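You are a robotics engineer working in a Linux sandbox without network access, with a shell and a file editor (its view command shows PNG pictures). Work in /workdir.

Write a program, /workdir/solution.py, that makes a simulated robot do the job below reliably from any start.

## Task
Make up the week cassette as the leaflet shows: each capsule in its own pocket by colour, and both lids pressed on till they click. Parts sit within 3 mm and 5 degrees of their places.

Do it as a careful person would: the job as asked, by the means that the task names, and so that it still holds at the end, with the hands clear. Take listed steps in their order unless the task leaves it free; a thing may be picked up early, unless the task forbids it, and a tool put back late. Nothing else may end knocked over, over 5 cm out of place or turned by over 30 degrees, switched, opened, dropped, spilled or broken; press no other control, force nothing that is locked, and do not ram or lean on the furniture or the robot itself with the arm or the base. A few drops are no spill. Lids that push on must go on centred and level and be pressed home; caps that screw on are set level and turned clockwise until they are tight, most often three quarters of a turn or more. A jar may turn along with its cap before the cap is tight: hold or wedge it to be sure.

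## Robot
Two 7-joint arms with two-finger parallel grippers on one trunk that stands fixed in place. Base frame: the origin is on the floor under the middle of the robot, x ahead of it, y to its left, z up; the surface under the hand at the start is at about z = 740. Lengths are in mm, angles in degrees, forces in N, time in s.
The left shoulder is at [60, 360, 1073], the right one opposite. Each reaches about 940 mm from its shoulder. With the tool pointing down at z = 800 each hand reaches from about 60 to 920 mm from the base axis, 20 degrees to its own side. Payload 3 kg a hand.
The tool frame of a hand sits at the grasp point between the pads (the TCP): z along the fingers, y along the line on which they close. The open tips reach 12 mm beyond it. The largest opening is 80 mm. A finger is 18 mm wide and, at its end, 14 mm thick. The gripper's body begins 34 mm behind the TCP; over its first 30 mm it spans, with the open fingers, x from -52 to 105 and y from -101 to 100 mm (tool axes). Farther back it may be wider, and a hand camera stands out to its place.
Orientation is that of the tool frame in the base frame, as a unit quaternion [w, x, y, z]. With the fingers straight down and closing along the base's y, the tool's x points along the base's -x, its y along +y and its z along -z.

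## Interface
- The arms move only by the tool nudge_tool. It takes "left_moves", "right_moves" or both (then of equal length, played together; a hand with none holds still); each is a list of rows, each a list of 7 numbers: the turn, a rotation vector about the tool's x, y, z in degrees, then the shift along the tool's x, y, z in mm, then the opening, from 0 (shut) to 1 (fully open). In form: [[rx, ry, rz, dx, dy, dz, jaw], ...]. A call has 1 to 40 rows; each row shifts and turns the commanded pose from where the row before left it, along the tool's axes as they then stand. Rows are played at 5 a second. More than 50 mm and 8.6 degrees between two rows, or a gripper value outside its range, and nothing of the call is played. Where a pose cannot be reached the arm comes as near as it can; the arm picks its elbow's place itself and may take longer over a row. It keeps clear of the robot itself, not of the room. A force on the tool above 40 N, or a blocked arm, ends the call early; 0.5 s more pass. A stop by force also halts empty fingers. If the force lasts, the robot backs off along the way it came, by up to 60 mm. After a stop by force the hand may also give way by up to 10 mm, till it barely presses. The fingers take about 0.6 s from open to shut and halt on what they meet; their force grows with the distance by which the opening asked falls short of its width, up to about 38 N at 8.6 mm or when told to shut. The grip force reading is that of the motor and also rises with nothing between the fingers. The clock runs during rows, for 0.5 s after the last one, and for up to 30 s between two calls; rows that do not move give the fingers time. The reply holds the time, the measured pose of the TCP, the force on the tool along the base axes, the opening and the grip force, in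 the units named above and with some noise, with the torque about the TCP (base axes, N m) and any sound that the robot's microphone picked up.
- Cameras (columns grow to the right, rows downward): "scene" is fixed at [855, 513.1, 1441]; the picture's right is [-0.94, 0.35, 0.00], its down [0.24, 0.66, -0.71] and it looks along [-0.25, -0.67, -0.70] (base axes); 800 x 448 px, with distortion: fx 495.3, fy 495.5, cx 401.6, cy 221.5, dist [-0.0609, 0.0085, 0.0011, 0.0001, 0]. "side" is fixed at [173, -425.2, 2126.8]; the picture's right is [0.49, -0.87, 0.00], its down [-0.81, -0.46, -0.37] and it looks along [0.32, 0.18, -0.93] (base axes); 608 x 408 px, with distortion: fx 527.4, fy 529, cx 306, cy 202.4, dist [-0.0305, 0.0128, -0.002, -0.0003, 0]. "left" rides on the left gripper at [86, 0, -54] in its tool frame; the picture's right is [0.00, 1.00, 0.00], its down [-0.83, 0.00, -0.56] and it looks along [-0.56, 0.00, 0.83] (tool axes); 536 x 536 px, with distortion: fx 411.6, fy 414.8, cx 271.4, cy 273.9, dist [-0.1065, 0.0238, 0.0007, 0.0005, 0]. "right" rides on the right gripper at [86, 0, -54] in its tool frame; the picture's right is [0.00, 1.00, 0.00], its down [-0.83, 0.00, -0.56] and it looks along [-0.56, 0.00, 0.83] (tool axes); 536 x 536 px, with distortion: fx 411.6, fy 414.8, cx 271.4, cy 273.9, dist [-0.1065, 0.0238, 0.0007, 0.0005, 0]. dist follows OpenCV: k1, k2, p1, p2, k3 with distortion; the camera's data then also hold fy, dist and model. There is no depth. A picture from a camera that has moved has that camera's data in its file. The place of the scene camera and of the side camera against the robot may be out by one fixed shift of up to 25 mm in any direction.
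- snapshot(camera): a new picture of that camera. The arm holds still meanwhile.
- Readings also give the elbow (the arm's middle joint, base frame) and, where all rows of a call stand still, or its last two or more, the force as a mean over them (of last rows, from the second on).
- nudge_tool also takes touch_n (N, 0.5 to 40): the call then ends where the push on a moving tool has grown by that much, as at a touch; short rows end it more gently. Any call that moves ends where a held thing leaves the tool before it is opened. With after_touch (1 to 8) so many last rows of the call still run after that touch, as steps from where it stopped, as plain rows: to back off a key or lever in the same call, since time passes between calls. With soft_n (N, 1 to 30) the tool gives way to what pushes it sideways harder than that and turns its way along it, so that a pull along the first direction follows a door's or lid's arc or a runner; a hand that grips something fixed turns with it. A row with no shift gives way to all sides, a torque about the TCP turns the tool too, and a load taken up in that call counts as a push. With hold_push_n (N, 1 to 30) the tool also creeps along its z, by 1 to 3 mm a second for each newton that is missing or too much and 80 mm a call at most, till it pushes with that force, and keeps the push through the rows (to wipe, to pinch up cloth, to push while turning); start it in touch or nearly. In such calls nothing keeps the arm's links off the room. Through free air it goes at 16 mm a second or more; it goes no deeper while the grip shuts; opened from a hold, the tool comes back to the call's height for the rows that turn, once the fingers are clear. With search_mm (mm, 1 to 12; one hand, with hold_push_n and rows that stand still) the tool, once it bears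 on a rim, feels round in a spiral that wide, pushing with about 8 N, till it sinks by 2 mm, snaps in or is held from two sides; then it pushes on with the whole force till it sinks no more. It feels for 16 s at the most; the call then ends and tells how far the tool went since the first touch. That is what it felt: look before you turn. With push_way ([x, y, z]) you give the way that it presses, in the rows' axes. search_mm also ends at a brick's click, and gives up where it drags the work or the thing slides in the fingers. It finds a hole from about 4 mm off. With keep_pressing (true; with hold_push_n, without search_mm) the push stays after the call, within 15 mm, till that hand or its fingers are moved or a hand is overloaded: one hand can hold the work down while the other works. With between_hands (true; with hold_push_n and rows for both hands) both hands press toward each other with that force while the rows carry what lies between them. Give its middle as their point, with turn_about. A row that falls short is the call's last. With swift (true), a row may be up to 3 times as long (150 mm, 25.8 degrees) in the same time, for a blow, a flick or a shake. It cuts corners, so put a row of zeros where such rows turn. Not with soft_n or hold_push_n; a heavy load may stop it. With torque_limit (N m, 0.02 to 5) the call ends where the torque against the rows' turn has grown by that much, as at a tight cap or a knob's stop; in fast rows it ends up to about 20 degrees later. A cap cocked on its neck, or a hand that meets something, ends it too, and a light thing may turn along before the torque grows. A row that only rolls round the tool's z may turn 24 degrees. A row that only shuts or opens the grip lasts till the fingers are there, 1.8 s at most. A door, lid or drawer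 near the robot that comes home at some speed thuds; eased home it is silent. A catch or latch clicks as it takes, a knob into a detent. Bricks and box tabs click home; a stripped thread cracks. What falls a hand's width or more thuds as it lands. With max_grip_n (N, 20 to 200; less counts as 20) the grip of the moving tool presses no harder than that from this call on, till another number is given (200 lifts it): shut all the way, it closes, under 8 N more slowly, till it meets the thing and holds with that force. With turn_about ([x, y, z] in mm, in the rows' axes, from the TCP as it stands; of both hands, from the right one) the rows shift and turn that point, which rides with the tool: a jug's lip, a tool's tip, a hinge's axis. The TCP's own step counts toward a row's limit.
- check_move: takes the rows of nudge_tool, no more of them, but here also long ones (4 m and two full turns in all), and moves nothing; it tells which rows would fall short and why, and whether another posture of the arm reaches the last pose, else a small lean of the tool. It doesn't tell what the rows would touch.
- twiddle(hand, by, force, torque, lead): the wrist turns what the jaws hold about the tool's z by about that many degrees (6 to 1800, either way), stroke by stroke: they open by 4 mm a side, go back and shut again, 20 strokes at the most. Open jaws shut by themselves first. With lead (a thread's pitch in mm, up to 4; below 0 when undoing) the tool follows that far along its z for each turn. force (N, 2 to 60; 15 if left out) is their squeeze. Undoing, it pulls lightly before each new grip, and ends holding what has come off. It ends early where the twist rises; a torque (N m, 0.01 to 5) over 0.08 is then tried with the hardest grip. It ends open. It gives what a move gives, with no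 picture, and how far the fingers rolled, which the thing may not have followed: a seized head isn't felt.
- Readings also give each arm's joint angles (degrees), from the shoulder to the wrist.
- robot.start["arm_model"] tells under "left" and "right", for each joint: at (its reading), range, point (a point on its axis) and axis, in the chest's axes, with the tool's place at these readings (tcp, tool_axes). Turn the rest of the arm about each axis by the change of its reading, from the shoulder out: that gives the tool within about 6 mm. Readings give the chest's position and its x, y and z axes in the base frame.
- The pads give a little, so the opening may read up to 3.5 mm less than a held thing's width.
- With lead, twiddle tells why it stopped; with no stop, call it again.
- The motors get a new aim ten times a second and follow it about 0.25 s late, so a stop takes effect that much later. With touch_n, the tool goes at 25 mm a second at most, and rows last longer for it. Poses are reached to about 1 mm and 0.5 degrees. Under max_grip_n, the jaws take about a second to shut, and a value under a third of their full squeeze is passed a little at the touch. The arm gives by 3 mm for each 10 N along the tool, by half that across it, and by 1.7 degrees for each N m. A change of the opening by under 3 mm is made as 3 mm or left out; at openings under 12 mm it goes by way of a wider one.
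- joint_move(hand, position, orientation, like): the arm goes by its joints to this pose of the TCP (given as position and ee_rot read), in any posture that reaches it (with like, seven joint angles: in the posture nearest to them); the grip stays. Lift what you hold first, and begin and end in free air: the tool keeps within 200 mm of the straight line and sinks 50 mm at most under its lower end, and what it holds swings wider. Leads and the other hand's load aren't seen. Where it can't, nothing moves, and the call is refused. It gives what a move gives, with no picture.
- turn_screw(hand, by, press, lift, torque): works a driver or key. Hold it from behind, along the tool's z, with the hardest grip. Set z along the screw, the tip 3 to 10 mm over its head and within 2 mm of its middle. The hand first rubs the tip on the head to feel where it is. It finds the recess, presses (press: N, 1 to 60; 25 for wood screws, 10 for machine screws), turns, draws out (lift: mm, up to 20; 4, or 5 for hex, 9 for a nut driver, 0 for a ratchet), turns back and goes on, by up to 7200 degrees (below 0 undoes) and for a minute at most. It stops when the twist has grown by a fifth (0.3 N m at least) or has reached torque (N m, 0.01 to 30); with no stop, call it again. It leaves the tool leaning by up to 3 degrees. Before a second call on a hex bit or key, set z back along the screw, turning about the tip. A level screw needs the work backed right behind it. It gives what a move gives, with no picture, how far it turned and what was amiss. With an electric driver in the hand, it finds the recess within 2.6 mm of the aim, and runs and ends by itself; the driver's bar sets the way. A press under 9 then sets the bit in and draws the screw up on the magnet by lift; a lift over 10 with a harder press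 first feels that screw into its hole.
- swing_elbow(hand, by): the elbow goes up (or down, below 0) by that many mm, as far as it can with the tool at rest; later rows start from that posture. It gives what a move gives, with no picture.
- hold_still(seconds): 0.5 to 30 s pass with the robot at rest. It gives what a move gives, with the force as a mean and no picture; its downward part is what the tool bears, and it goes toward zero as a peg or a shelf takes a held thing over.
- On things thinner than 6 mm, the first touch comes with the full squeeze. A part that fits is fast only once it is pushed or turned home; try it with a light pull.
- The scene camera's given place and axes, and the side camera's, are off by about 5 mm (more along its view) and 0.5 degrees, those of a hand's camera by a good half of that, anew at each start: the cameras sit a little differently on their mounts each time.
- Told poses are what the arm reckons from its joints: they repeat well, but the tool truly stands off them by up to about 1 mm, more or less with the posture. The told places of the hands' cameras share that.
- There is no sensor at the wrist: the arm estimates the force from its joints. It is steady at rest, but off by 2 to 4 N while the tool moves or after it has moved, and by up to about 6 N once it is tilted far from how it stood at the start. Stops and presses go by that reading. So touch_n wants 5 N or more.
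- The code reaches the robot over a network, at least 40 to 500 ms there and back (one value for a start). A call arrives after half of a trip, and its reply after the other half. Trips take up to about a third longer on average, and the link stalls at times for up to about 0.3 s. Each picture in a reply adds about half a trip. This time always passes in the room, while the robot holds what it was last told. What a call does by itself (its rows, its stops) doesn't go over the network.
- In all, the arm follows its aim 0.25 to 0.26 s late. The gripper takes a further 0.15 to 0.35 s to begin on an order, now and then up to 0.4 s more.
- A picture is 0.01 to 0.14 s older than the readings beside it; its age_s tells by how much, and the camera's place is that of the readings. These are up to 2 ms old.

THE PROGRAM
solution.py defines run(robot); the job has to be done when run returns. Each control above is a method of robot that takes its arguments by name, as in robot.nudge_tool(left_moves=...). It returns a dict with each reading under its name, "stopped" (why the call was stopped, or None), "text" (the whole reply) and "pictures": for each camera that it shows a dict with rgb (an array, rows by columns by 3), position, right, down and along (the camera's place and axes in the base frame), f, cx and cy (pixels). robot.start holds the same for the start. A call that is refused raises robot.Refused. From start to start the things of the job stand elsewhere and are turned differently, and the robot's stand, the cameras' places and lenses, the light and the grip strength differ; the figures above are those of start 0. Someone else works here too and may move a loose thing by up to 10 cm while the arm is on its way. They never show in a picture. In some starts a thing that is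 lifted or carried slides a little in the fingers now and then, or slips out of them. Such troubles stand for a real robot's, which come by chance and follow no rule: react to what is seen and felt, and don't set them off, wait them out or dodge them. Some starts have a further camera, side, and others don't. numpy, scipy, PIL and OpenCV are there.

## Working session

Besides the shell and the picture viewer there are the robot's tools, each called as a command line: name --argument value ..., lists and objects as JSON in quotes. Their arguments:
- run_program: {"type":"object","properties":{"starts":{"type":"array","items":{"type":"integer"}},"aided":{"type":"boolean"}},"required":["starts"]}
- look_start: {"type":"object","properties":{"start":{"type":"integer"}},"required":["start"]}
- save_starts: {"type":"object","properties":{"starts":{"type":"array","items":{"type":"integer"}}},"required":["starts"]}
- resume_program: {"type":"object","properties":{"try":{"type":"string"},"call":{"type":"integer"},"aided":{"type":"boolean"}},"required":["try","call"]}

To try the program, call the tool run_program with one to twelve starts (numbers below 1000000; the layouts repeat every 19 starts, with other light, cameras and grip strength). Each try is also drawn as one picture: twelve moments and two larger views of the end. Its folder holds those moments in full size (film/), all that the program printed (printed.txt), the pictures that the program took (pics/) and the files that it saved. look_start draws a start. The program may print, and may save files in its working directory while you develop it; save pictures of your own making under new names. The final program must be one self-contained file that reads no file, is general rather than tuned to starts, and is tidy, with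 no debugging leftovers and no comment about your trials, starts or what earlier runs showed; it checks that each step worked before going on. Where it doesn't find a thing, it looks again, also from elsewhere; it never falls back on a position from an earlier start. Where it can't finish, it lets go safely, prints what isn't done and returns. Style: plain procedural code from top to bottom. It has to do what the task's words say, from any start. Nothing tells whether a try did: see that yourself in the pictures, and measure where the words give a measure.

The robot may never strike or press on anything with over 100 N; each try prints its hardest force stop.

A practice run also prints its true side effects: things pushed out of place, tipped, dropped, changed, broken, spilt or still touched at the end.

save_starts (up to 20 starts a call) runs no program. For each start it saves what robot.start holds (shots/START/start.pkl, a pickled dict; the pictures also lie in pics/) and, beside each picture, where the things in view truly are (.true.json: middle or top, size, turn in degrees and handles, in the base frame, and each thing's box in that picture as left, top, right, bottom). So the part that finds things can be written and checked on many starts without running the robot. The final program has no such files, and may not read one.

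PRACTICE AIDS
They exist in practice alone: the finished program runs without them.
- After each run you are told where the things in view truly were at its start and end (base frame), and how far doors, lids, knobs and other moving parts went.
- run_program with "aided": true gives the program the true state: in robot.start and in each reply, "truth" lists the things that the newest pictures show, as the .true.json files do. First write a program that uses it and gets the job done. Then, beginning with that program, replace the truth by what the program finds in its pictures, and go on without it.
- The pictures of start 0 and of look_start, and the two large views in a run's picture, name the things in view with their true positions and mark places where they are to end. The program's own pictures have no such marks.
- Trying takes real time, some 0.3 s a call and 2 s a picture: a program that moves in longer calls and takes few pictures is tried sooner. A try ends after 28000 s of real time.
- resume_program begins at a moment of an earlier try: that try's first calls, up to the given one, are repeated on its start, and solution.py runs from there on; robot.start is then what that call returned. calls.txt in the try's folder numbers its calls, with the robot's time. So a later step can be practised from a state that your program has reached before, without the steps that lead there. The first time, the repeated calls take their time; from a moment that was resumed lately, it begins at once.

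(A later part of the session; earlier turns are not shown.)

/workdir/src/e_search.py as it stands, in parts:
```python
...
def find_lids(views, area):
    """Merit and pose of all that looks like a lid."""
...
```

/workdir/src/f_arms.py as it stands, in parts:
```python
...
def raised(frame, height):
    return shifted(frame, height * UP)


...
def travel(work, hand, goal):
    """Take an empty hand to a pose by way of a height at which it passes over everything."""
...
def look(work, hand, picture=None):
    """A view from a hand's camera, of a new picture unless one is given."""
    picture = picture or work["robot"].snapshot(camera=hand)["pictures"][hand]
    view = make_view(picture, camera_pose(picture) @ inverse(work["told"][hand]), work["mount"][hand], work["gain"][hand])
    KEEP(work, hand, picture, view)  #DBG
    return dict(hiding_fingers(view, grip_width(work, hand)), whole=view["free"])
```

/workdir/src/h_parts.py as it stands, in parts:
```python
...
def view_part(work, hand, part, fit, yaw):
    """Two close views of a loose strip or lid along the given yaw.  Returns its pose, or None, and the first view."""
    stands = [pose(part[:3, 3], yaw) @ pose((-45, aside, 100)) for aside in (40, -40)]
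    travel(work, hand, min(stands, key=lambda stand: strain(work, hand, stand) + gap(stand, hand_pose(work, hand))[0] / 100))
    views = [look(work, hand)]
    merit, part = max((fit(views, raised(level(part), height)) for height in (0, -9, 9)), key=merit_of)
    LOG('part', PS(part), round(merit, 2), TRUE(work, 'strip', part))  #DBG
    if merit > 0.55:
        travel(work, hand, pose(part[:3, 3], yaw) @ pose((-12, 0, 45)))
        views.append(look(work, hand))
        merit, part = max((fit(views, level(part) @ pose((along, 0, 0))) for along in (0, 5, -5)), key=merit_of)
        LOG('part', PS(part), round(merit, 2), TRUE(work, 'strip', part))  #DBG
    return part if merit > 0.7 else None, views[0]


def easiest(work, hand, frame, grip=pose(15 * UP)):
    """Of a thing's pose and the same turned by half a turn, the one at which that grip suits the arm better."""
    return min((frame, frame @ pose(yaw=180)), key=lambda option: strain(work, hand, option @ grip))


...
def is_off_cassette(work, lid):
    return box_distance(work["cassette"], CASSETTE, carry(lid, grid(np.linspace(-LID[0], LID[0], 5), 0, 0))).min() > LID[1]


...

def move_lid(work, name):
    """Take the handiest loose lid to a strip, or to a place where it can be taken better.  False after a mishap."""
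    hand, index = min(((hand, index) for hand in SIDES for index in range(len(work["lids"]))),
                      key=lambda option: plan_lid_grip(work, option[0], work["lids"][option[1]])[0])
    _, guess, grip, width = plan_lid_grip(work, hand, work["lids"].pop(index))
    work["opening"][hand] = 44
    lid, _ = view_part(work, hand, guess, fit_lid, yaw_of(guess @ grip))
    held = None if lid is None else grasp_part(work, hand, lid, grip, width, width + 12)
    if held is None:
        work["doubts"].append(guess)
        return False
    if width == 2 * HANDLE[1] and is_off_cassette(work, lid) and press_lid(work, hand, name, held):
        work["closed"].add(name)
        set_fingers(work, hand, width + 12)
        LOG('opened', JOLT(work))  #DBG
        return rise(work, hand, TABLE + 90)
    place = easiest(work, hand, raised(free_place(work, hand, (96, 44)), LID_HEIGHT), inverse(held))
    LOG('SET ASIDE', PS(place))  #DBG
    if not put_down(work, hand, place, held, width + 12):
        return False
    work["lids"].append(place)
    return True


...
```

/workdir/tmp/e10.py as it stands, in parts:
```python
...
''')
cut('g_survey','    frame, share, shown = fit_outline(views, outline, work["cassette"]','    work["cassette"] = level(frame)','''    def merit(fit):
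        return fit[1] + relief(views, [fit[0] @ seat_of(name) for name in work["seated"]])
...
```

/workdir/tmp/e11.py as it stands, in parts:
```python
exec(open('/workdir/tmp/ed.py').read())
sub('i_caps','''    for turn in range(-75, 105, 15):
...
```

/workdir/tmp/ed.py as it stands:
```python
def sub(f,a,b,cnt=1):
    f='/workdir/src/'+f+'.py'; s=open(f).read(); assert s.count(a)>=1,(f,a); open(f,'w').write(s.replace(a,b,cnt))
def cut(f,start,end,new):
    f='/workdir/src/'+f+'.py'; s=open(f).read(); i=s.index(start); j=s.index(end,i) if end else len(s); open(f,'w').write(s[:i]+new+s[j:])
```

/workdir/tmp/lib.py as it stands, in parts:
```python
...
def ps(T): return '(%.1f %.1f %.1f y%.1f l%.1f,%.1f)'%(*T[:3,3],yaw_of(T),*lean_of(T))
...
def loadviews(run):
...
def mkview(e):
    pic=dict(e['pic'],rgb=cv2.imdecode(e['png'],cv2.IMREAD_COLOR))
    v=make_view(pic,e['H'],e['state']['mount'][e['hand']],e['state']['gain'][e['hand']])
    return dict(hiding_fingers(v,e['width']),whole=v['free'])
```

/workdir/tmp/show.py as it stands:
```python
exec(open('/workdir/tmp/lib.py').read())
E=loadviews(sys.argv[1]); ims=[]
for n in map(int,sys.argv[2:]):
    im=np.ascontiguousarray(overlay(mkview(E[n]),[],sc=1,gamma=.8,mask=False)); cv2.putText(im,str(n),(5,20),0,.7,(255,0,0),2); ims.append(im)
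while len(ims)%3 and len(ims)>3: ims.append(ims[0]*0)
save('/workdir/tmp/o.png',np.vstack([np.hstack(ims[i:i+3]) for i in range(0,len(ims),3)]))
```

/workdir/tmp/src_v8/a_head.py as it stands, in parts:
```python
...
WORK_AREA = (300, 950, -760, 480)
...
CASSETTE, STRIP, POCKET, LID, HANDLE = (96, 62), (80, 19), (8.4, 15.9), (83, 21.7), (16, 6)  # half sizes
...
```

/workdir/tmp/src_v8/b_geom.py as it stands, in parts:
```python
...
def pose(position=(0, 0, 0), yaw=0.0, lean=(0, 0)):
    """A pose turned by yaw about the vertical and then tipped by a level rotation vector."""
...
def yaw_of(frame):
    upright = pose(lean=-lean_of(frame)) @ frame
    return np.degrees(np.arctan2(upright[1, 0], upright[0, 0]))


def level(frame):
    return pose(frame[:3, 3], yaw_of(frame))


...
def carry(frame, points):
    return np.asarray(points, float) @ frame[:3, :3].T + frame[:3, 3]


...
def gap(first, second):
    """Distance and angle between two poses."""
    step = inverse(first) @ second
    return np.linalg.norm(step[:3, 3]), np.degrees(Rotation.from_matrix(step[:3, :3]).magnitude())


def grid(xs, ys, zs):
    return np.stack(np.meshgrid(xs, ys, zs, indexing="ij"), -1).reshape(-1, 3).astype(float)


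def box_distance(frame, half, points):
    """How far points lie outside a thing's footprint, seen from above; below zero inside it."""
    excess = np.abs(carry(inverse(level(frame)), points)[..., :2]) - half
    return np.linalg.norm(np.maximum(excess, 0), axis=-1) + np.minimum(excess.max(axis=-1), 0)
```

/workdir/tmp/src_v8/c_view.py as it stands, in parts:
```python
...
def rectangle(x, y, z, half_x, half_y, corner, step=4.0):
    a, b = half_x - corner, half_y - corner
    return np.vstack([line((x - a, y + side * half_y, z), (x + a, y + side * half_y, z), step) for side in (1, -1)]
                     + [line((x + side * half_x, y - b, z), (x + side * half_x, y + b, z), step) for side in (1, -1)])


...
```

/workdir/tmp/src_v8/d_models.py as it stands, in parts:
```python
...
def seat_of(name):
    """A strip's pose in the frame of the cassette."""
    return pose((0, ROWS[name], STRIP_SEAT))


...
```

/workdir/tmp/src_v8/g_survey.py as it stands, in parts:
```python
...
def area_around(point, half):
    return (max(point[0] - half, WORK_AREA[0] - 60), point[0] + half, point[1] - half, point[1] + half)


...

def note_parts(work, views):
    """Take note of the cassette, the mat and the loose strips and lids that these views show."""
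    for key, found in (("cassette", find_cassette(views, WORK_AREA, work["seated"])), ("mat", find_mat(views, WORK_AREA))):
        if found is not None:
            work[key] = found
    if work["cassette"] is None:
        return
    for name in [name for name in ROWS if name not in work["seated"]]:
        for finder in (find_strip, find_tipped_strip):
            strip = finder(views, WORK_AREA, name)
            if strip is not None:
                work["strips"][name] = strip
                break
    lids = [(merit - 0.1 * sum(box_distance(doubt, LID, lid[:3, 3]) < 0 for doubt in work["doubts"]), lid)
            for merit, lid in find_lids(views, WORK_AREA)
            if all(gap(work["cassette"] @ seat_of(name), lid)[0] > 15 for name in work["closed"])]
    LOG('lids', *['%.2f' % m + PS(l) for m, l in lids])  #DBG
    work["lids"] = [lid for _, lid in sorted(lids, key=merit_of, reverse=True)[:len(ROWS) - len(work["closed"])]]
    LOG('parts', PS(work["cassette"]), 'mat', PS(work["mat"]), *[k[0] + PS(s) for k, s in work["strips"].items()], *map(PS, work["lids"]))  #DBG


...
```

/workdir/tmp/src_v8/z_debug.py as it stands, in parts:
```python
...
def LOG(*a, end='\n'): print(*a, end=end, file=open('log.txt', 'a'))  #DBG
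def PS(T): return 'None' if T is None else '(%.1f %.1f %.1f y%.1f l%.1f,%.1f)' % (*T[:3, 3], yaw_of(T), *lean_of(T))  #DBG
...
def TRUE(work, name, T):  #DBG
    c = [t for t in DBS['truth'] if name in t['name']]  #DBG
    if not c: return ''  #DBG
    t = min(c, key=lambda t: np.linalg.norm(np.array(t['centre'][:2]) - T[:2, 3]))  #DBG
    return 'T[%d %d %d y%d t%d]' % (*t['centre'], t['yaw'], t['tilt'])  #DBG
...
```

```bash
cd /workdir && grep -nE "=== lids" runs/035_start75/log.txt; sed -n '/=== lids/,$p' runs/035_start75/log.txt | cut -c1-260 | grep -vE "skew|cassette \(" | head -90
```

```text
233:=== lids 1013.6
=== lids 1013.6
   #118 part (811.2 -513.3 775.8 y92.1 l1.9,10.0) 0.31 T[637 -270 755 y149 t0]
MISHAP
   #119    #120    #121    #122    #123    #124    #125    #126    #127 lids 0.82(822.8 -510.1 751.5 y92.0 l1.2,0.5) 0.83(752.0 -510.9 755.7 y91.6 l0.4,9.7)
parts (650.5 -242.0 755.2 y148.4 l-0.0,-0.2) mat (713.6 76.2 748.0 y0.2 l0.0,-0.0) (752.0 -510.9 755.7 y91.6 l0.4,9.7) (822.8 -510.1 751.5 y92.0 l1.2,0.5)
capsules
   #142 part (752.4 -507.5 749.0 y91.4 l1.1,-0.5) 1.15 T[637 -270 755 y149 t0]
   #143 part (752.4 -507.5 749.0 y91.4 l1.0,-0.5) 0.72 T[637 -270 755 y149 t0]
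settle 0.74 0.17
grasp (-0.1 -0.0 0.3 y-0.0 l0.2,0.1)
width 0.0
MISHAP
   #144    #145    #146    #147    #148    #149    #150    #151    #152 lids 0.88(811.8 -510.6 768.9 y90.5 l-0.7,8.0) 0.79(695.9 -490.5 754.4 y89.6 l0.9,1.5)
parts (650.0 -242.3 755.2 y148.5 l-0.1,-0.2) mat (713.5 76.2 748.0 y0.2 l0.0,0.0) (811.8 -510.6 768.9 y90.5 l-0.7,8.0) (695.9 -490.5 754.4 y89.6 l0.9,1.5)
capsules
   #167 part (815.4 -507.5 764.5 y93.4 l7.0,12.4) 0.52 T[637 -270 755 y149 t0]
MISHAP
   #168    #169    #170    #171    #172    #173    #174    #175    #176 lids 0.68(825.1 -507.7 748.4 y91.7 l0.9,-0.5) 0.83(695.5 -491.4 754.3 y89.7 l0.5,1.9) 0.49(625.0 -314.9 772.9 y148.2 l-5.2,2.6)
parts (650.3 -241.9 755.1 y148.5 l-0.1,-0.2) mat (713.3 76.4 748.0 y0.2 l-0.0,0.0) (695.5 -491.4 754.3 y89.7 l0.5,1.9) (825.1 -507.7 748.4 y91.7 l0.9,-0.5)
capsules
settle 0.36 0.52
  stroke right (0.4 -0.2 -0.8 y-0.1 l-0.2,0.4) -0.7 [-1.3, 0.0, 1.1] -> -0.5 [-8.9, 1.5, 4.7]
   #192 part (696.0 -490.1 752.3 y89.1 l0.1,1.5) 1.04 T[638 -270 755 y149 t0]
   #193 part (695.6 -490.1 752.6 y89.2 l0.2,-0.7) 1.06 T[638 -270 755 y149 t0]
grasp (0.0 -0.3 0.6 y-0.2 l0.2,-0.1)
FAKE SLIP lid (695.4 -491.6 804.7 y89.4 l0.3,-0.7) 0.0
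SET ASIDE (480.0 -120.0 747.5 y0.0 l0.0,0.0)
MISHAP
   #194    #195    #196    #197    #198    #199    #200    #201    #202 lids 0.64(811.1 -510.4 769.3 y93.4 l2.5,7.2) 0.81(695.9 -490.9 753.4 y88.9 l0.0,1.5)
parts (651.0 -242.3 755.4 y147.9 l-0.0,0.0) mat (713.8 76.4 748.2 y0.2 l0.0,0.0) (695.9 -490.9 753.4 y88.9 l0.0,1.5) (811.1 -510.4 769.3 y93.4 l2.5,7.2)
capsules
   #217 part (813.0 -508.4 767.8 y-86.7 l3.3,15.1) 0.44 T[638 -270 755 y149 t0]
MISHAP
   #218    #219    #220    #221    #222    #223    #224    #225    #226 lids 0.67(810.3 -510.4 771.1 y90.9 l-0.2,8.8) 0.87(695.2 -490.5 754.4 y89.4 l0.8,1.6)
parts (650.9 -242.5 754.9 y148.1 l0.0,-0.1) mat (713.7 76.1 748.0 y0.2 l0.0,-0.0) (695.2 -490.5 754.4 y89.4 l0.8,1.6) (810.3 -510.4 771.1 y90.9 l-0.2,8.8)
capsules
   #241 part (814.2 -507.1 764.3 y94.5 l5.6,14.7) 0.52 T[638 -270 755 y149 t0]
MISHAP
   #242    #243    #244    #245    #246    #247    #248    #249    #250 lids 0.46(815.2 -509.1 763.6 y90.8 l-0.5,6.1) 0.80(695.1 -491.4 754.1 y89.4 l0.5,1.6)
parts (650.7 -242.0 755.0 y148.2 l-0.0,-0.1) mat (713.2 76.4 748.1 y0.2 l-0.0,0.0) (695.1 -491.4 754.1 y89.4 l0.5,1.6) (815.2 -509.1 763.6 y90.8 l-0.5,6.1)
capsules
   #265 part (822.9 -503.4 747.6 y91.3 l0.8,-1.1) 1.06 T[638 -270 755 y149 t0]
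   #266 part (821.3 -508.7 752.6 y91.0 l0.3,0.6) 1.01 T[638 -270 755 y149 t0]
settle 0.42 0.41
grasp (0.1 -0.1 -0.3 y-0.3 l-0.2,-0.2)
   #267 held (1.1 0.0 -14.6 y0.0 l0.0,0.2) 0.96 (0.9 -0.3 -14.4 y0.0 l-0.1,0.4) 0.96
   #268 held (1.1 0.0 -14.6 y0.0 l0.0,0.2) 0.98 (0.7 0.1 -15.4 y-0.6 l0.1,-2.6) 0.89
FAKE SLIP lid (624.9 -262.7 806.3 y-32.0 l0.0,0.1) 0.0
SET ASIDE (480.0 -120.0 747.5 y0.0 l0.0,0.0)
MISHAP
CONTORTED [36.0, 4.4, -54.5, 135.1, 5.4, 42.3, -22.4]
now [-18.8, 2.9, 0.4, 134.5, 0.1, 42.9, -18.4] None
   #269    #270    #271    #272    #273    #274    #275    #276    #277 lids 0.88(611.4 -252.1 768.8 y150.4 l5.5,0.6) 0.84(696.5 -490.7 751.3 y89.0 l0.2,6.4)
parts (651.1 -242.2 755.4 y148.3 l0.0,-0.0) mat (713.5 76.4 748.0 y0.2 l0.0,0.0) (611.4 -252.1 768.8 y150.4 l5.5,0.6) (696.5 -490.7 751.3 y89.0 l0.2,6.4)
capsules
   #278 part (610.5 -252.8 770.1 y-30.3 l2.0,-1.5) 0.89 T[638 -269 755 y149 t0]
   #279 part (612.1 -253.7 769.2 y-31.2 l-1.3,-2.0) 0.94 T[638 -269 755 y149 t0]
grasp (0.0 0.4 0.1 y-0.1 l0.2,-0.1)
SET ASIDE (480.0 -120.0 747.5 y0.0 l0.0,0.0)
stopped right in row 21 (right hand): touch (478.5 -121.0 764.0 y0.1 l-0.2,-0.3)
   #294 part (479.5 -121.3 749.0 y0.0 l1.5,0.0) 1.01 T[670 -219 755 y149 t0]
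   #295 part (480.2 -121.1 748.3 y-0.0 l0.8,-0.1) 1.01 T[670 -219 755 y149 t0]
grasp (0.0 0.1 0.7 y0.1 l0.2,0.1)
   #296 held (1.3 0.0 -15.6 y0.0 l0.0,-0.1) 0.89 (1.3 -0.3 -15.4 y-0.1 l-0.1,-0.3) 0.91
   #297 held (1.3 0.0 -15.6 y0.0 l0.0,-0.1) 0.96 (1.1 0.5 -16.4 y-0.5 l0.2,-2.8) 0.89
   #298 held (1.3 0.0 -15.6 y0.0 l0.0,-0.1) 0.98 (1.4 0.4 -15.9 y-0.4 l0.3,-0.7) 0.9
strip under lid (0.1 -0.6 -0.2 y0.3 l-0.0,-0.0) 0.83 
stopped right in row 24 (right hand): touch (635.0 -267.1 783.3 y-31.6 l0.2,-0.1)
lowered (0.1 0.0 0.4 y0.1 l0.2,-0.0) [-0.5, 1.0, 1.7] 
heard snap
pressed 15.2 4.4 [-4.8, -3.4, 25.1] 
eased 4.0 [0.7, -1.4, 3.8] 
opened 
   #299 part (696.8 -485.1 748.3 y89.1 l0.4,-0.2) 1.05 T[638 -270 755 y149 t0]
   #300 part (695.2 -490.4 752.5 y89.0 l0.2,-0.0) 1.12 T[638 -270 755 y149 t0]
settle 0.25 0.32
grasp (-0.2 0.2 0.5 y0.2 l0.2,0.1)
   #301 held (1.5 0.0 -15.4 y0.0 l0.0,-0.1) 0.94 (1.4 -0.1 -14.9 y-0.1 l-0.1,-0.2) 0.95
   #302 held (1.5 0.0 -15.4 y0.0 l0.0,-0.1) 0.91 (1.5 0.1 -15.1 y-0.1 l0.0,-0.7) 0.98
   #303 held (1.5 0.1 -15.1 y-0.1 l0.0,-0.7) 0.95 (1.9 0.0 -15.3 y-0.0 l-0.1,-0.5) 0.96
strip under lid (-0.5 0.1 -0.1 y0.2 l0.0,-0.0) 0.92 
stopped right in row 29 (right hand): touch (668.1 -217.8 783.1 y148.6 l-0.2,-0.4)
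lowered (-0.2 -0.3 -0.2 y0.1 l-0.0,-0.3) [-1.6, 0.2, 1.5] 
heard snap
pressed 9.5 1.4 [-6.4, -0.1, 20.4] 
eased 1.2 [-1.1, 2.2, 4.5] 
opened 
   #304 final lid morning (0.4 -0.2 1.0 y0.1 l-1.9,0.3) 0.89
   #305 final lid evening (0.2 -0.9 0.6 y0.3 l-1.8,-0.1) 0.92
```

```bash
cd /workdir && cat > tmp/t_lid2.py <<'EOF'
exec(open('/workdir/tmp/lib.py').read())
E=loadviews('035_start75')
G={118:pose((811.2,-510.4,769.3),92),167:pose((811.8,-510.6,768.9),90.5),217:pose((811.1,-510.4,769.3),93.4),241:pose((810.3,-510.4,771.1),90.9)}
for n,g in G.items():
    v=mkview(E[n]); t=time.time()
    r=find_lids([v],area_around(g[:3,3],130))
    print(n,'%.1fs'%(time.time()-t),['%.2f'%m+ps(l) for m,l in r])
EOF
python3 tmp/t_lid2.py; python3 tmp/show.py 035_start75 118 167 217 241
```

```text
118 2.3s ['1.11(823.0 -505.4 748.0 y91.6 l1.4,-0.7)', '1.05(751.0 -508.7 752.2 y91.1 l-0.5,0.5)']
167 1.8s ['1.11(823.0 -505.6 748.0 y91.5 l1.4,-0.7)', '0.97(694.4 -489.9 753.7 y89.3 l-0.3,-17.7)']
217 1.7s ['1.04(691.1 -495.7 744.4 y89.1 l-0.1,1.9)', '1.04(823.3 -514.0 747.5 y90.4 l-1.6,-1.8)']
241 1.7s ['1.03(823.2 -504.3 747.1 y91.5 l1.5,-1.1)', '1.02(694.6 -489.3 752.6 y88.6 l0.9,-0.6)']
```

View /workdir/tmp/o.png

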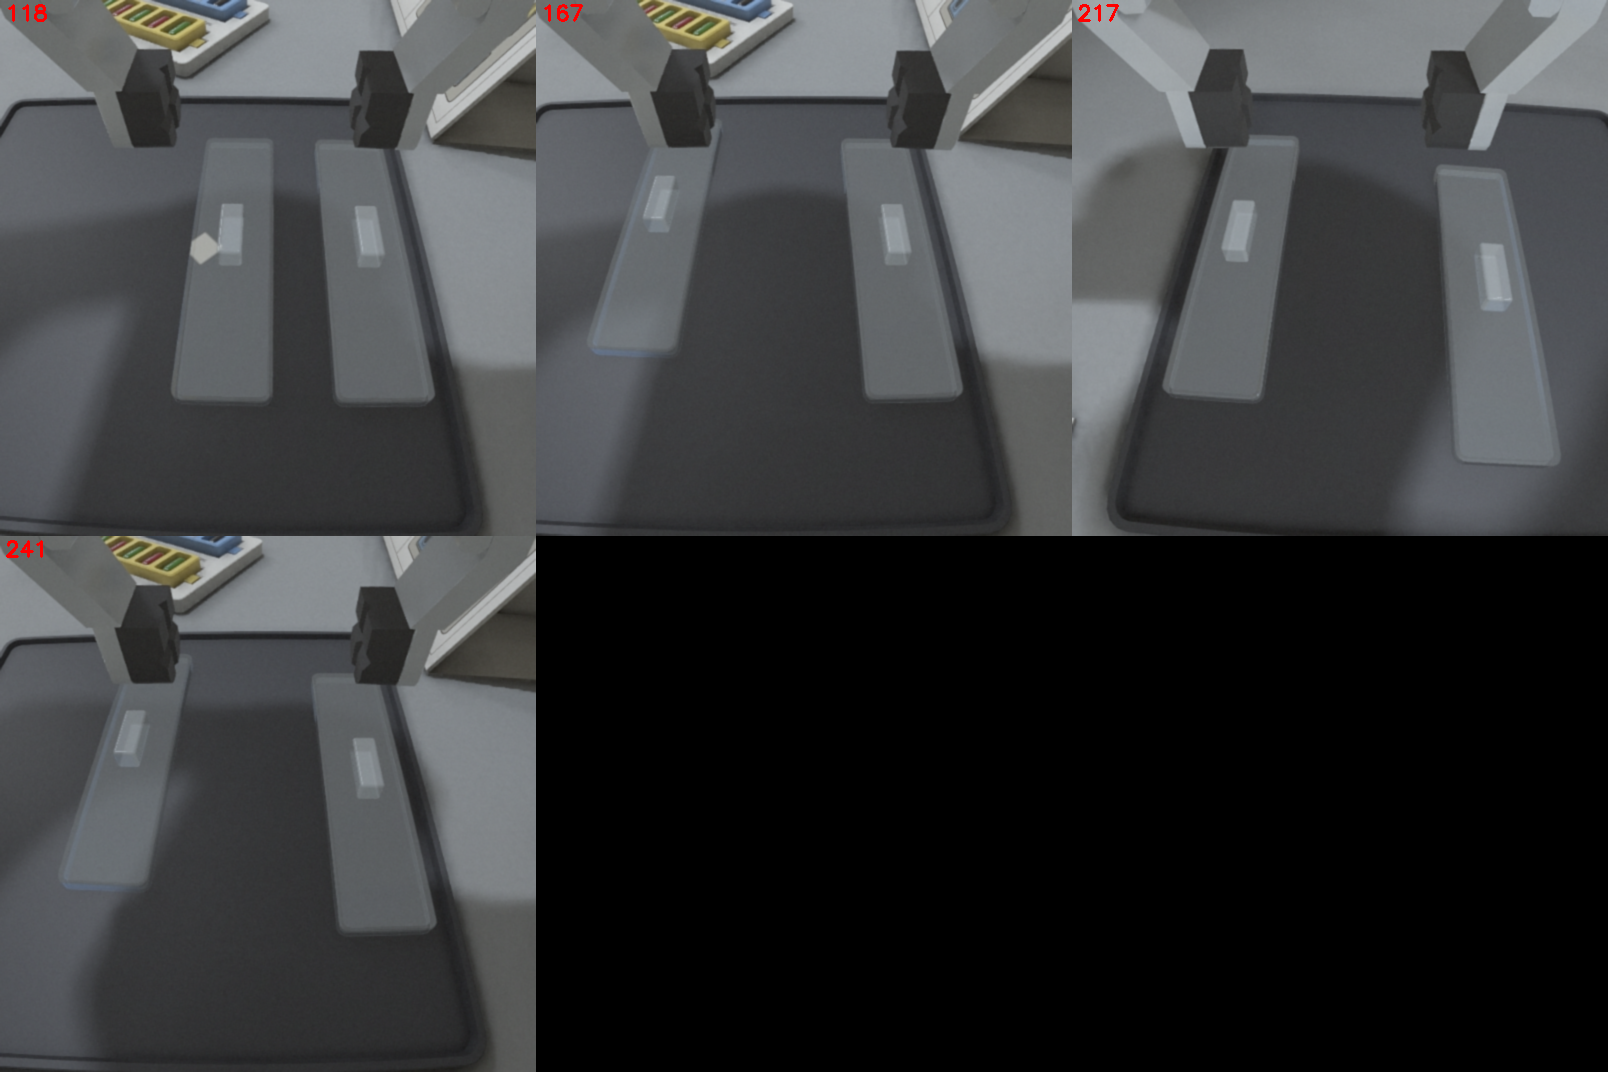

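```bash
cd /workdir && cp -r src tmp/src_v9 && cat > tmp/e1.py <<'EOF'
exec(open('/workdir/tmp/ed.py').read())
sub('g_survey','''def note_parts(work, views):''','''def loose_lids(work, views, area):
    """Merit and pose of the lids in these views that are not yet pressed on, the best first."""
    return [(merit, lid) for merit, lid in find_lids(views, area)
            if all(gap(work["cassette"] @ seat_of(name), lid)[0] > 15 for name in work["closed"])]


def note_parts(work, views):''')
sub('g_survey','''            for merit, lid in find_lids(views, WORK_AREA)
            if all(gap(work["cassette"] @ seat_of(name), lid)[0] > 15 for name in work["closed"])]
''','''            for merit, lid in loose_lids(work, views, WORK_AREA)]
''')
sub('h_parts','''    return part if merit > 0.7 else None, views[0]''','''    return part if merit > 0.77 else None, views[0]''')
sub('h_parts','''    return box_distance(work["cassette"], CASSETTE, carry(lid, grid(np.linspace(-LID[0], LID[0], 5), 0, 0))).min() > LID[1]''',
'''    return box_distance(work["cassette"], CASSETTE, carry(lid, rectangle(0, 0, 0, *LID, 0)[:, :3])).min() > 2''')
sub('h_parts','''    lid, _ = view_part(work, hand, guess, fit_lid, yaw_of(guess @ grip))
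    held =''','''    lid, view = view_part(work, hand, guess, fit_lid, yaw_of(guess @ grip))
    for merit, other in loose_lids(work, [view], area_around(guess[:3, 3], 130)) if lid is None else ():
        if lid is None and merit > 0.8 and gap(guess, other)[0] < 40:
            other = easiest(work, hand, other, grip)
            lid, _ = view_part(work, hand, other, fit_lid, yaw_of(other @ grip))
    held =''')
EOF
python3 tmp/e1.py; grep -hE "#[0-9]+ part" runs/03[25]*/log.txt runs/02[0-4]*/log.txt | awk '{for(i=1;i<=NF;i++) if ($i ~ /\)$/) {print $(i+1); break}}' | sort -n | uniq -c | head -40
```

```text
      1 -0.24
      1 0.31
      1 0.4
      1 0.44
      1 0.46
      1 0.51
      3 0.52
      2 0.57
      1 0.72
      1 0.77
      2 0.79
      1 0.8
      3 0.81
      1 0.83
      2 0.84
     12 0.85
     15 0.86
     20 0.87
     40 0.88
     40 0.89
     35 0.9
     17 0.91
     36 0.92
     19 0.93
     12 0.94
      9 0.95
     11 0.96
     17 0.97
     16 0.98
     11 0.99
     35 1.0
     34 1.01
     25 1.02
     18 1.03
     14 1.04
      8 1.05
      8 1.06
     13 1.07
     13 1.08
      7 1.09
```

```bash
cd /workdir && cat > tmp/e2.py <<'EOF'
exec(open('/workdir/tmp/ed.py').read())
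cut('h_parts','''    lid, view = view_part(work, hand, guess, fit_lid''','''    held = None if lid is None''','''    lid = view_lid(work, hand, guess, grip)
''')
sub('h_parts','''def move_lid(work, name):''','''def view_lid(work, hand, guess, grip):
    """The pose of a loose lid from close by, or None; where it is not quite at the guess, the view is searched for it."""
    lid, view = view_part(work, hand, guess, fit_lid, yaw_of(guess @ grip))
    if lid is not None:
        return lid
    for merit, lid in loose_lids(work, [view], area_around(guess[:3, 3], 130)):
        if merit > 0.8 and gap(guess, lid)[0] < 40:
            lid = easiest(work, hand, lid, grip)
            return view_part(work, hand, lid, fit_lid, yaw_of(lid @ grip))[0]
    return None


def move_lid(work, name):''')
EOF
python3 tmp/e2.py; grep -E -B1 -A2 "#[0-9]+ part .*\) (0\.7[0-9]?|0\.8[01]?|0\.57) " runs/03[25]*/log.txt runs/02[0-4]*/log.txt | cut -c1-150
```

```text
runs/032_start66/log.txt-   #12 part (594.7 -568.4 764.1 y88.1 l-0.8,-0.1) 0.88 T[594 -558 753 y-92 t0]
runs/032_start66/log.txt:   #13 part (593.7 -566.8 762.0 y87.8 l0.1,-0.4) 0.81 T[594 -558 753 y-92 t0]
runs/032_start66/log.txt-tab [0.94 0.17 0.08]
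runs/032_start66/log.txt-grasp (0.2 -0.1 0.1 y-0.1 l-0.2,-0.0)
--
runs/035_start75/log.txt-   #142 part (752.4 -507.5 749.0 y91.4 l1.1,-0.5) 1.15 T[637 -270 755 y149 t0]
runs/035_start75/log.txt:   #143 part (752.4 -507.5 749.0 y91.4 l1.0,-0.5) 0.72 T[637 -270 755 y149 t0]
runs/035_start75/log.txt-settle 0.74 0.17
runs/035_start75/log.txt-grasp (-0.1 -0.0 0.3 y-0.0 l0.2,0.1)
--
runs/020_start2/log.txt-   #14 part (428.0 -329.7 760.8 y105.4 l0.8,0.5) 0.85 T[429 -335 749 y106 t0]
runs/020_start2/log.txt:   #15 part (427.3 -331.7 758.5 y105.6 l0.2,-0.7) 0.81 T[429 -335 749 y106 t0]
runs/020_start2/log.txt-settle 0.84 0.23
runs/020_start2/log.txt-grasp (-0.1 0.1 -0.1 y0.1 l0.2,-0.1)
--
runs/020_start3/log.txt-tab [0.71 0.86 0.08]
runs/020_start3/log.txt:   #14 part (441.1 -368.5 760.9 y88.3 l0.1,-0.2) 0.77 T[441 -377 749 y88 t0]
runs/020_start3/log.txt:   #15 part (439.9 -369.9 758.8 y88.4 l-0.6,-2.6) 0.8 T[441 -377 749 y88 t0]
runs/020_start3/log.txt-grasp (-0.3 -0.1 1.1 y-0.1 l0.1,0.2)
runs/020_start3/log.txt-   #16 held (0.4 -0.0 -5.6 y-180.0 l-0.0,-0.2) 0.89 (3.9 0.1 -5.9 y-179.8 l-1.5,-0.1) 0.98
--
runs/020_start8/log.txt-   #155 part (605.1 -245.4 767.6 y-2.8 l0.6,6.0) 0.84 T[602 -245 755 y176 t0]
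runs/020_start8/log.txt:   #156 part (606.6 -244.6 765.3 y-3.3 l2.0,5.2) 0.79 T[602 -245 755 y176 t0]
runs/020_start8/log.txt-grasp (1.0 0.2 1.6 y0.0 l0.1,-0.1)
runs/020_start8/log.txt-   #157 held (1.2 0.0 -16.5 y0.0 l0.0,0.1) 0.64 (-1.8 0.1 -20.0 y-0.3 l-0.2,-7.4) 0.93
--
runs/020_start9/log.txt-   #156 part (647.4 -293.8 770.2 y88.1 l-0.7,-5.2) 0.94 T[646 -262 755 y-91 t0]
runs/020_start9/log.txt:   #157 part (646.4 -289.7 764.7 y88.9 l0.7,-0.2) 0.79 T[646 -262 755 y-91 t0]
runs/020_start9/log.txt-settle 0.54 0.38
runs/020_start9/log.txt-grasp (0.1 0.3 1.4 y0.3 l0.2,-0.1)
--
runs/024_start54/log.txt-=== strip morning 37.2
runs/024_start54/log.txt:   #12 part (436.4 -293.9 756.7 y114.1 l0.4,-0.8) 0.81 T[438 -298 749 y115 t0]
runs/024_start54/log.txt-   #13 part (436.3 -294.5 757.5 y114.3 l-0.4,-0.1) 0.85 T[438 -298 749 y115 t0]
runs/024_start54/log.txt-tab [0.8  0.93 0.18]
--
runs/024_start55/log.txt-capsules
runs/024_start55/log.txt:   #117 part (761.4 -109.8 753.0 y2.5 l2.2,1.9) 0.57 T[713 -111 755 y-178 t0]
runs/024_start55/log.txt:   #118 part (754.2 -110.7 760.0 y1.8 l2.8,-0.2) 0.57 T[713 -111 755 y-178 t0]
runs/024_start55/log.txt-MISHAP
runs/024_start55/log.txt-   #119    #120    #121    #122    #123    #124    #125    #126    #127 lids 0.92(831.7 -426.2 750.9 y87.5 l0.7,3.0) 0.86(762
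```

```bash
cd /workdir && cat > tmp/e3.py <<'EOF'
exec(open('/workdir/tmp/ed.py').read())
cut('h_parts','''    merit, part = max((fit(views, raised(level(part), height))''','''def easiest(''','''    first, part = max((fit(views, raised(level(part), height)) for height in (0, -9, 9)), key=merit_of)
    LOG('part', PS(part), round(first, 2), TRUE(work, 'strip', part))  #DBG
    if first < 0.55:
        return None, views[0]
    travel(work, hand, pose(part[:3, 3], yaw) @ pose((-12, 0, 45)))
    views.append(look(work, hand))
    merit, part = max((fit(views, level(part) @ pose((along, 0, 0))) for along in (0, 5, -5)), key=merit_of)
    LOG('part', PS(part), round(merit, 2), TRUE(work, 'strip', part))  #DBG
    return part if merit > max(0.7, first - 0.3) else None, views[0]


''')
EOF
python3 tmp/e3.py; python3 tmp/build.py debug; python3 -c "import solution"; sed -n 1,25p src/h_parts.py; cat tmp/ev.py
```

```text
# ---------------------------------------------------------------- strips and lids

def view_part(work, hand, part, fit, yaw):
    """Two close views of a loose strip or lid along the given yaw.  Returns its pose, or None, and the first view."""
    stands = [pose(part[:3, 3], yaw) @ pose((-45, aside, 100)) for aside in (40, -40)]
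    travel(work, hand, min(stands, key=lambda stand: strain(work, hand, stand) + gap(stand, hand_pose(work, hand))[0] / 100))
    views = [look(work, hand)]
    first, part = max((fit(views, raised(level(part), height)) for height in (0, -9, 9)), key=merit_of)
    LOG('part', PS(part), round(first, 2), TRUE(work, 'strip', part))  #DBG
    if first < 0.55:
        return None, views[0]
    travel(work, hand, pose(part[:3, 3], yaw) @ pose((-12, 0, 45)))
    views.append(look(work, hand))
    merit, part = max((fit(views, level(part) @ pose((along, 0, 0))) for along in (0, 5, -5)), key=merit_of)
    LOG('part', PS(part), round(merit, 2), TRUE(work, 'strip', part))  #DBG
    return part if merit > max(0.7, first - 0.3) else None, views[0]


def easiest(work, hand, frame, grip=pose(15 * UP)):
    """Of a thing's pose and the same turned by half a turn, the one at which that grip suits the arm better."""
    return min((frame, frame @ pose(yaw=180)), key=lambda option: strain(work, hand, option @ grip))


def holds(work, hand, width):
import sys,re,pickle,glob,numpy as np
PLAN={'morning':'moringa beetroot moringa beetroot moringa calcium calcium'.split(),'evening':'black calcium black beetroot black moringa black'.split()}
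def w(a,p): return (a+p/2)%p-p/2
def judge(T):
    out=[]; c=[t for t in T if 'cassette' in t['name']][-1]; a=np.radians(c['yaw']); R=np.array([[np.cos(a),np.sin(a)],[-np.sin(a),np.cos(a)]])
    loc=lambda t:R@(np.array(t['centre'][:2])-c['centre'][:2])
    worst=[0,0]; n=0
    for t in T:
        p=loc(t)
        if 'strip' in t['name']:
            d=p-(-4,30 if 'morning' in t['name'] else -30)
            if np.hypot(*d)>2.5 or abs(w(t['yaw']-c['yaw'],360))>2 or abs(t['centre'][2]-755)>.6: out.append('STRIP %s %s'%(t['name'],d))
        if 'capsule' in t['name']:
            row='morning' if p[1]>0 else 'evening'; i=int(round(p[0]/22))+3; d=p-(22*(i-3),30*np.sign(p[1])); s=w(t['yaw']-c['yaw']-90,180); n+=1
            if not 0<=i<7 or PLAN[row][i]!=t['name'].split()[0] or t['centre'][2]!=758 or np.hypot(*d)>3 or abs(s)>4: out.append('CAPSULE %s %s%d %s z%d skew %d'%(t['name'],row,i,d.round(1),t['centre'][2],s))
            worst=[max(worst[0],np.hypot(*d)),max(worst[1],abs(s))]
    return '%d capsules, worst %.1f mm %d deg '%(n,*worst)+' | '.join(out)
if __name__=='__main__':
  for d in sys.argv[1:]:
    f=open(d+'/views.pkl','rb'); E=[]
    while True:
        try: e=pickle.load(f); E.append(e['truth'])
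        except EOFError: break
    T=[]
    for tr in E[:-3:-1]:
        for t in tr:
            if not any(u['name']==t['name'] and np.linalg.norm(np.subtract(u['centre'],t['centre']))<6 for u in T): T.append(t)
    log=open(d+'/log.txt').read()
    print(d[5:],judge(T),'; mishaps',log.count('MISHAP'),'strokes',log.count('stroke'),'snaps',log.count('heard snap'),'real slips',log.count('left the tool')-0,'fake',log.count('FAKE'))
```

```bash
cd /workdir && ls runs/035_start75 | head -20; ls runs/035_start75/pics | wc -l; du -sh runs; df -h /workdir | tail -1; cat runs/035_start75/printed.txt | tail -5
```

```text
calls.txt
film
film.png
log.txt
pics
printed.txt
solution.py
views.pkl
618
7.7G	runs
/dev/vda        252G   11G   71G  13% /
The cassette is made up and both lids have clicked.
```

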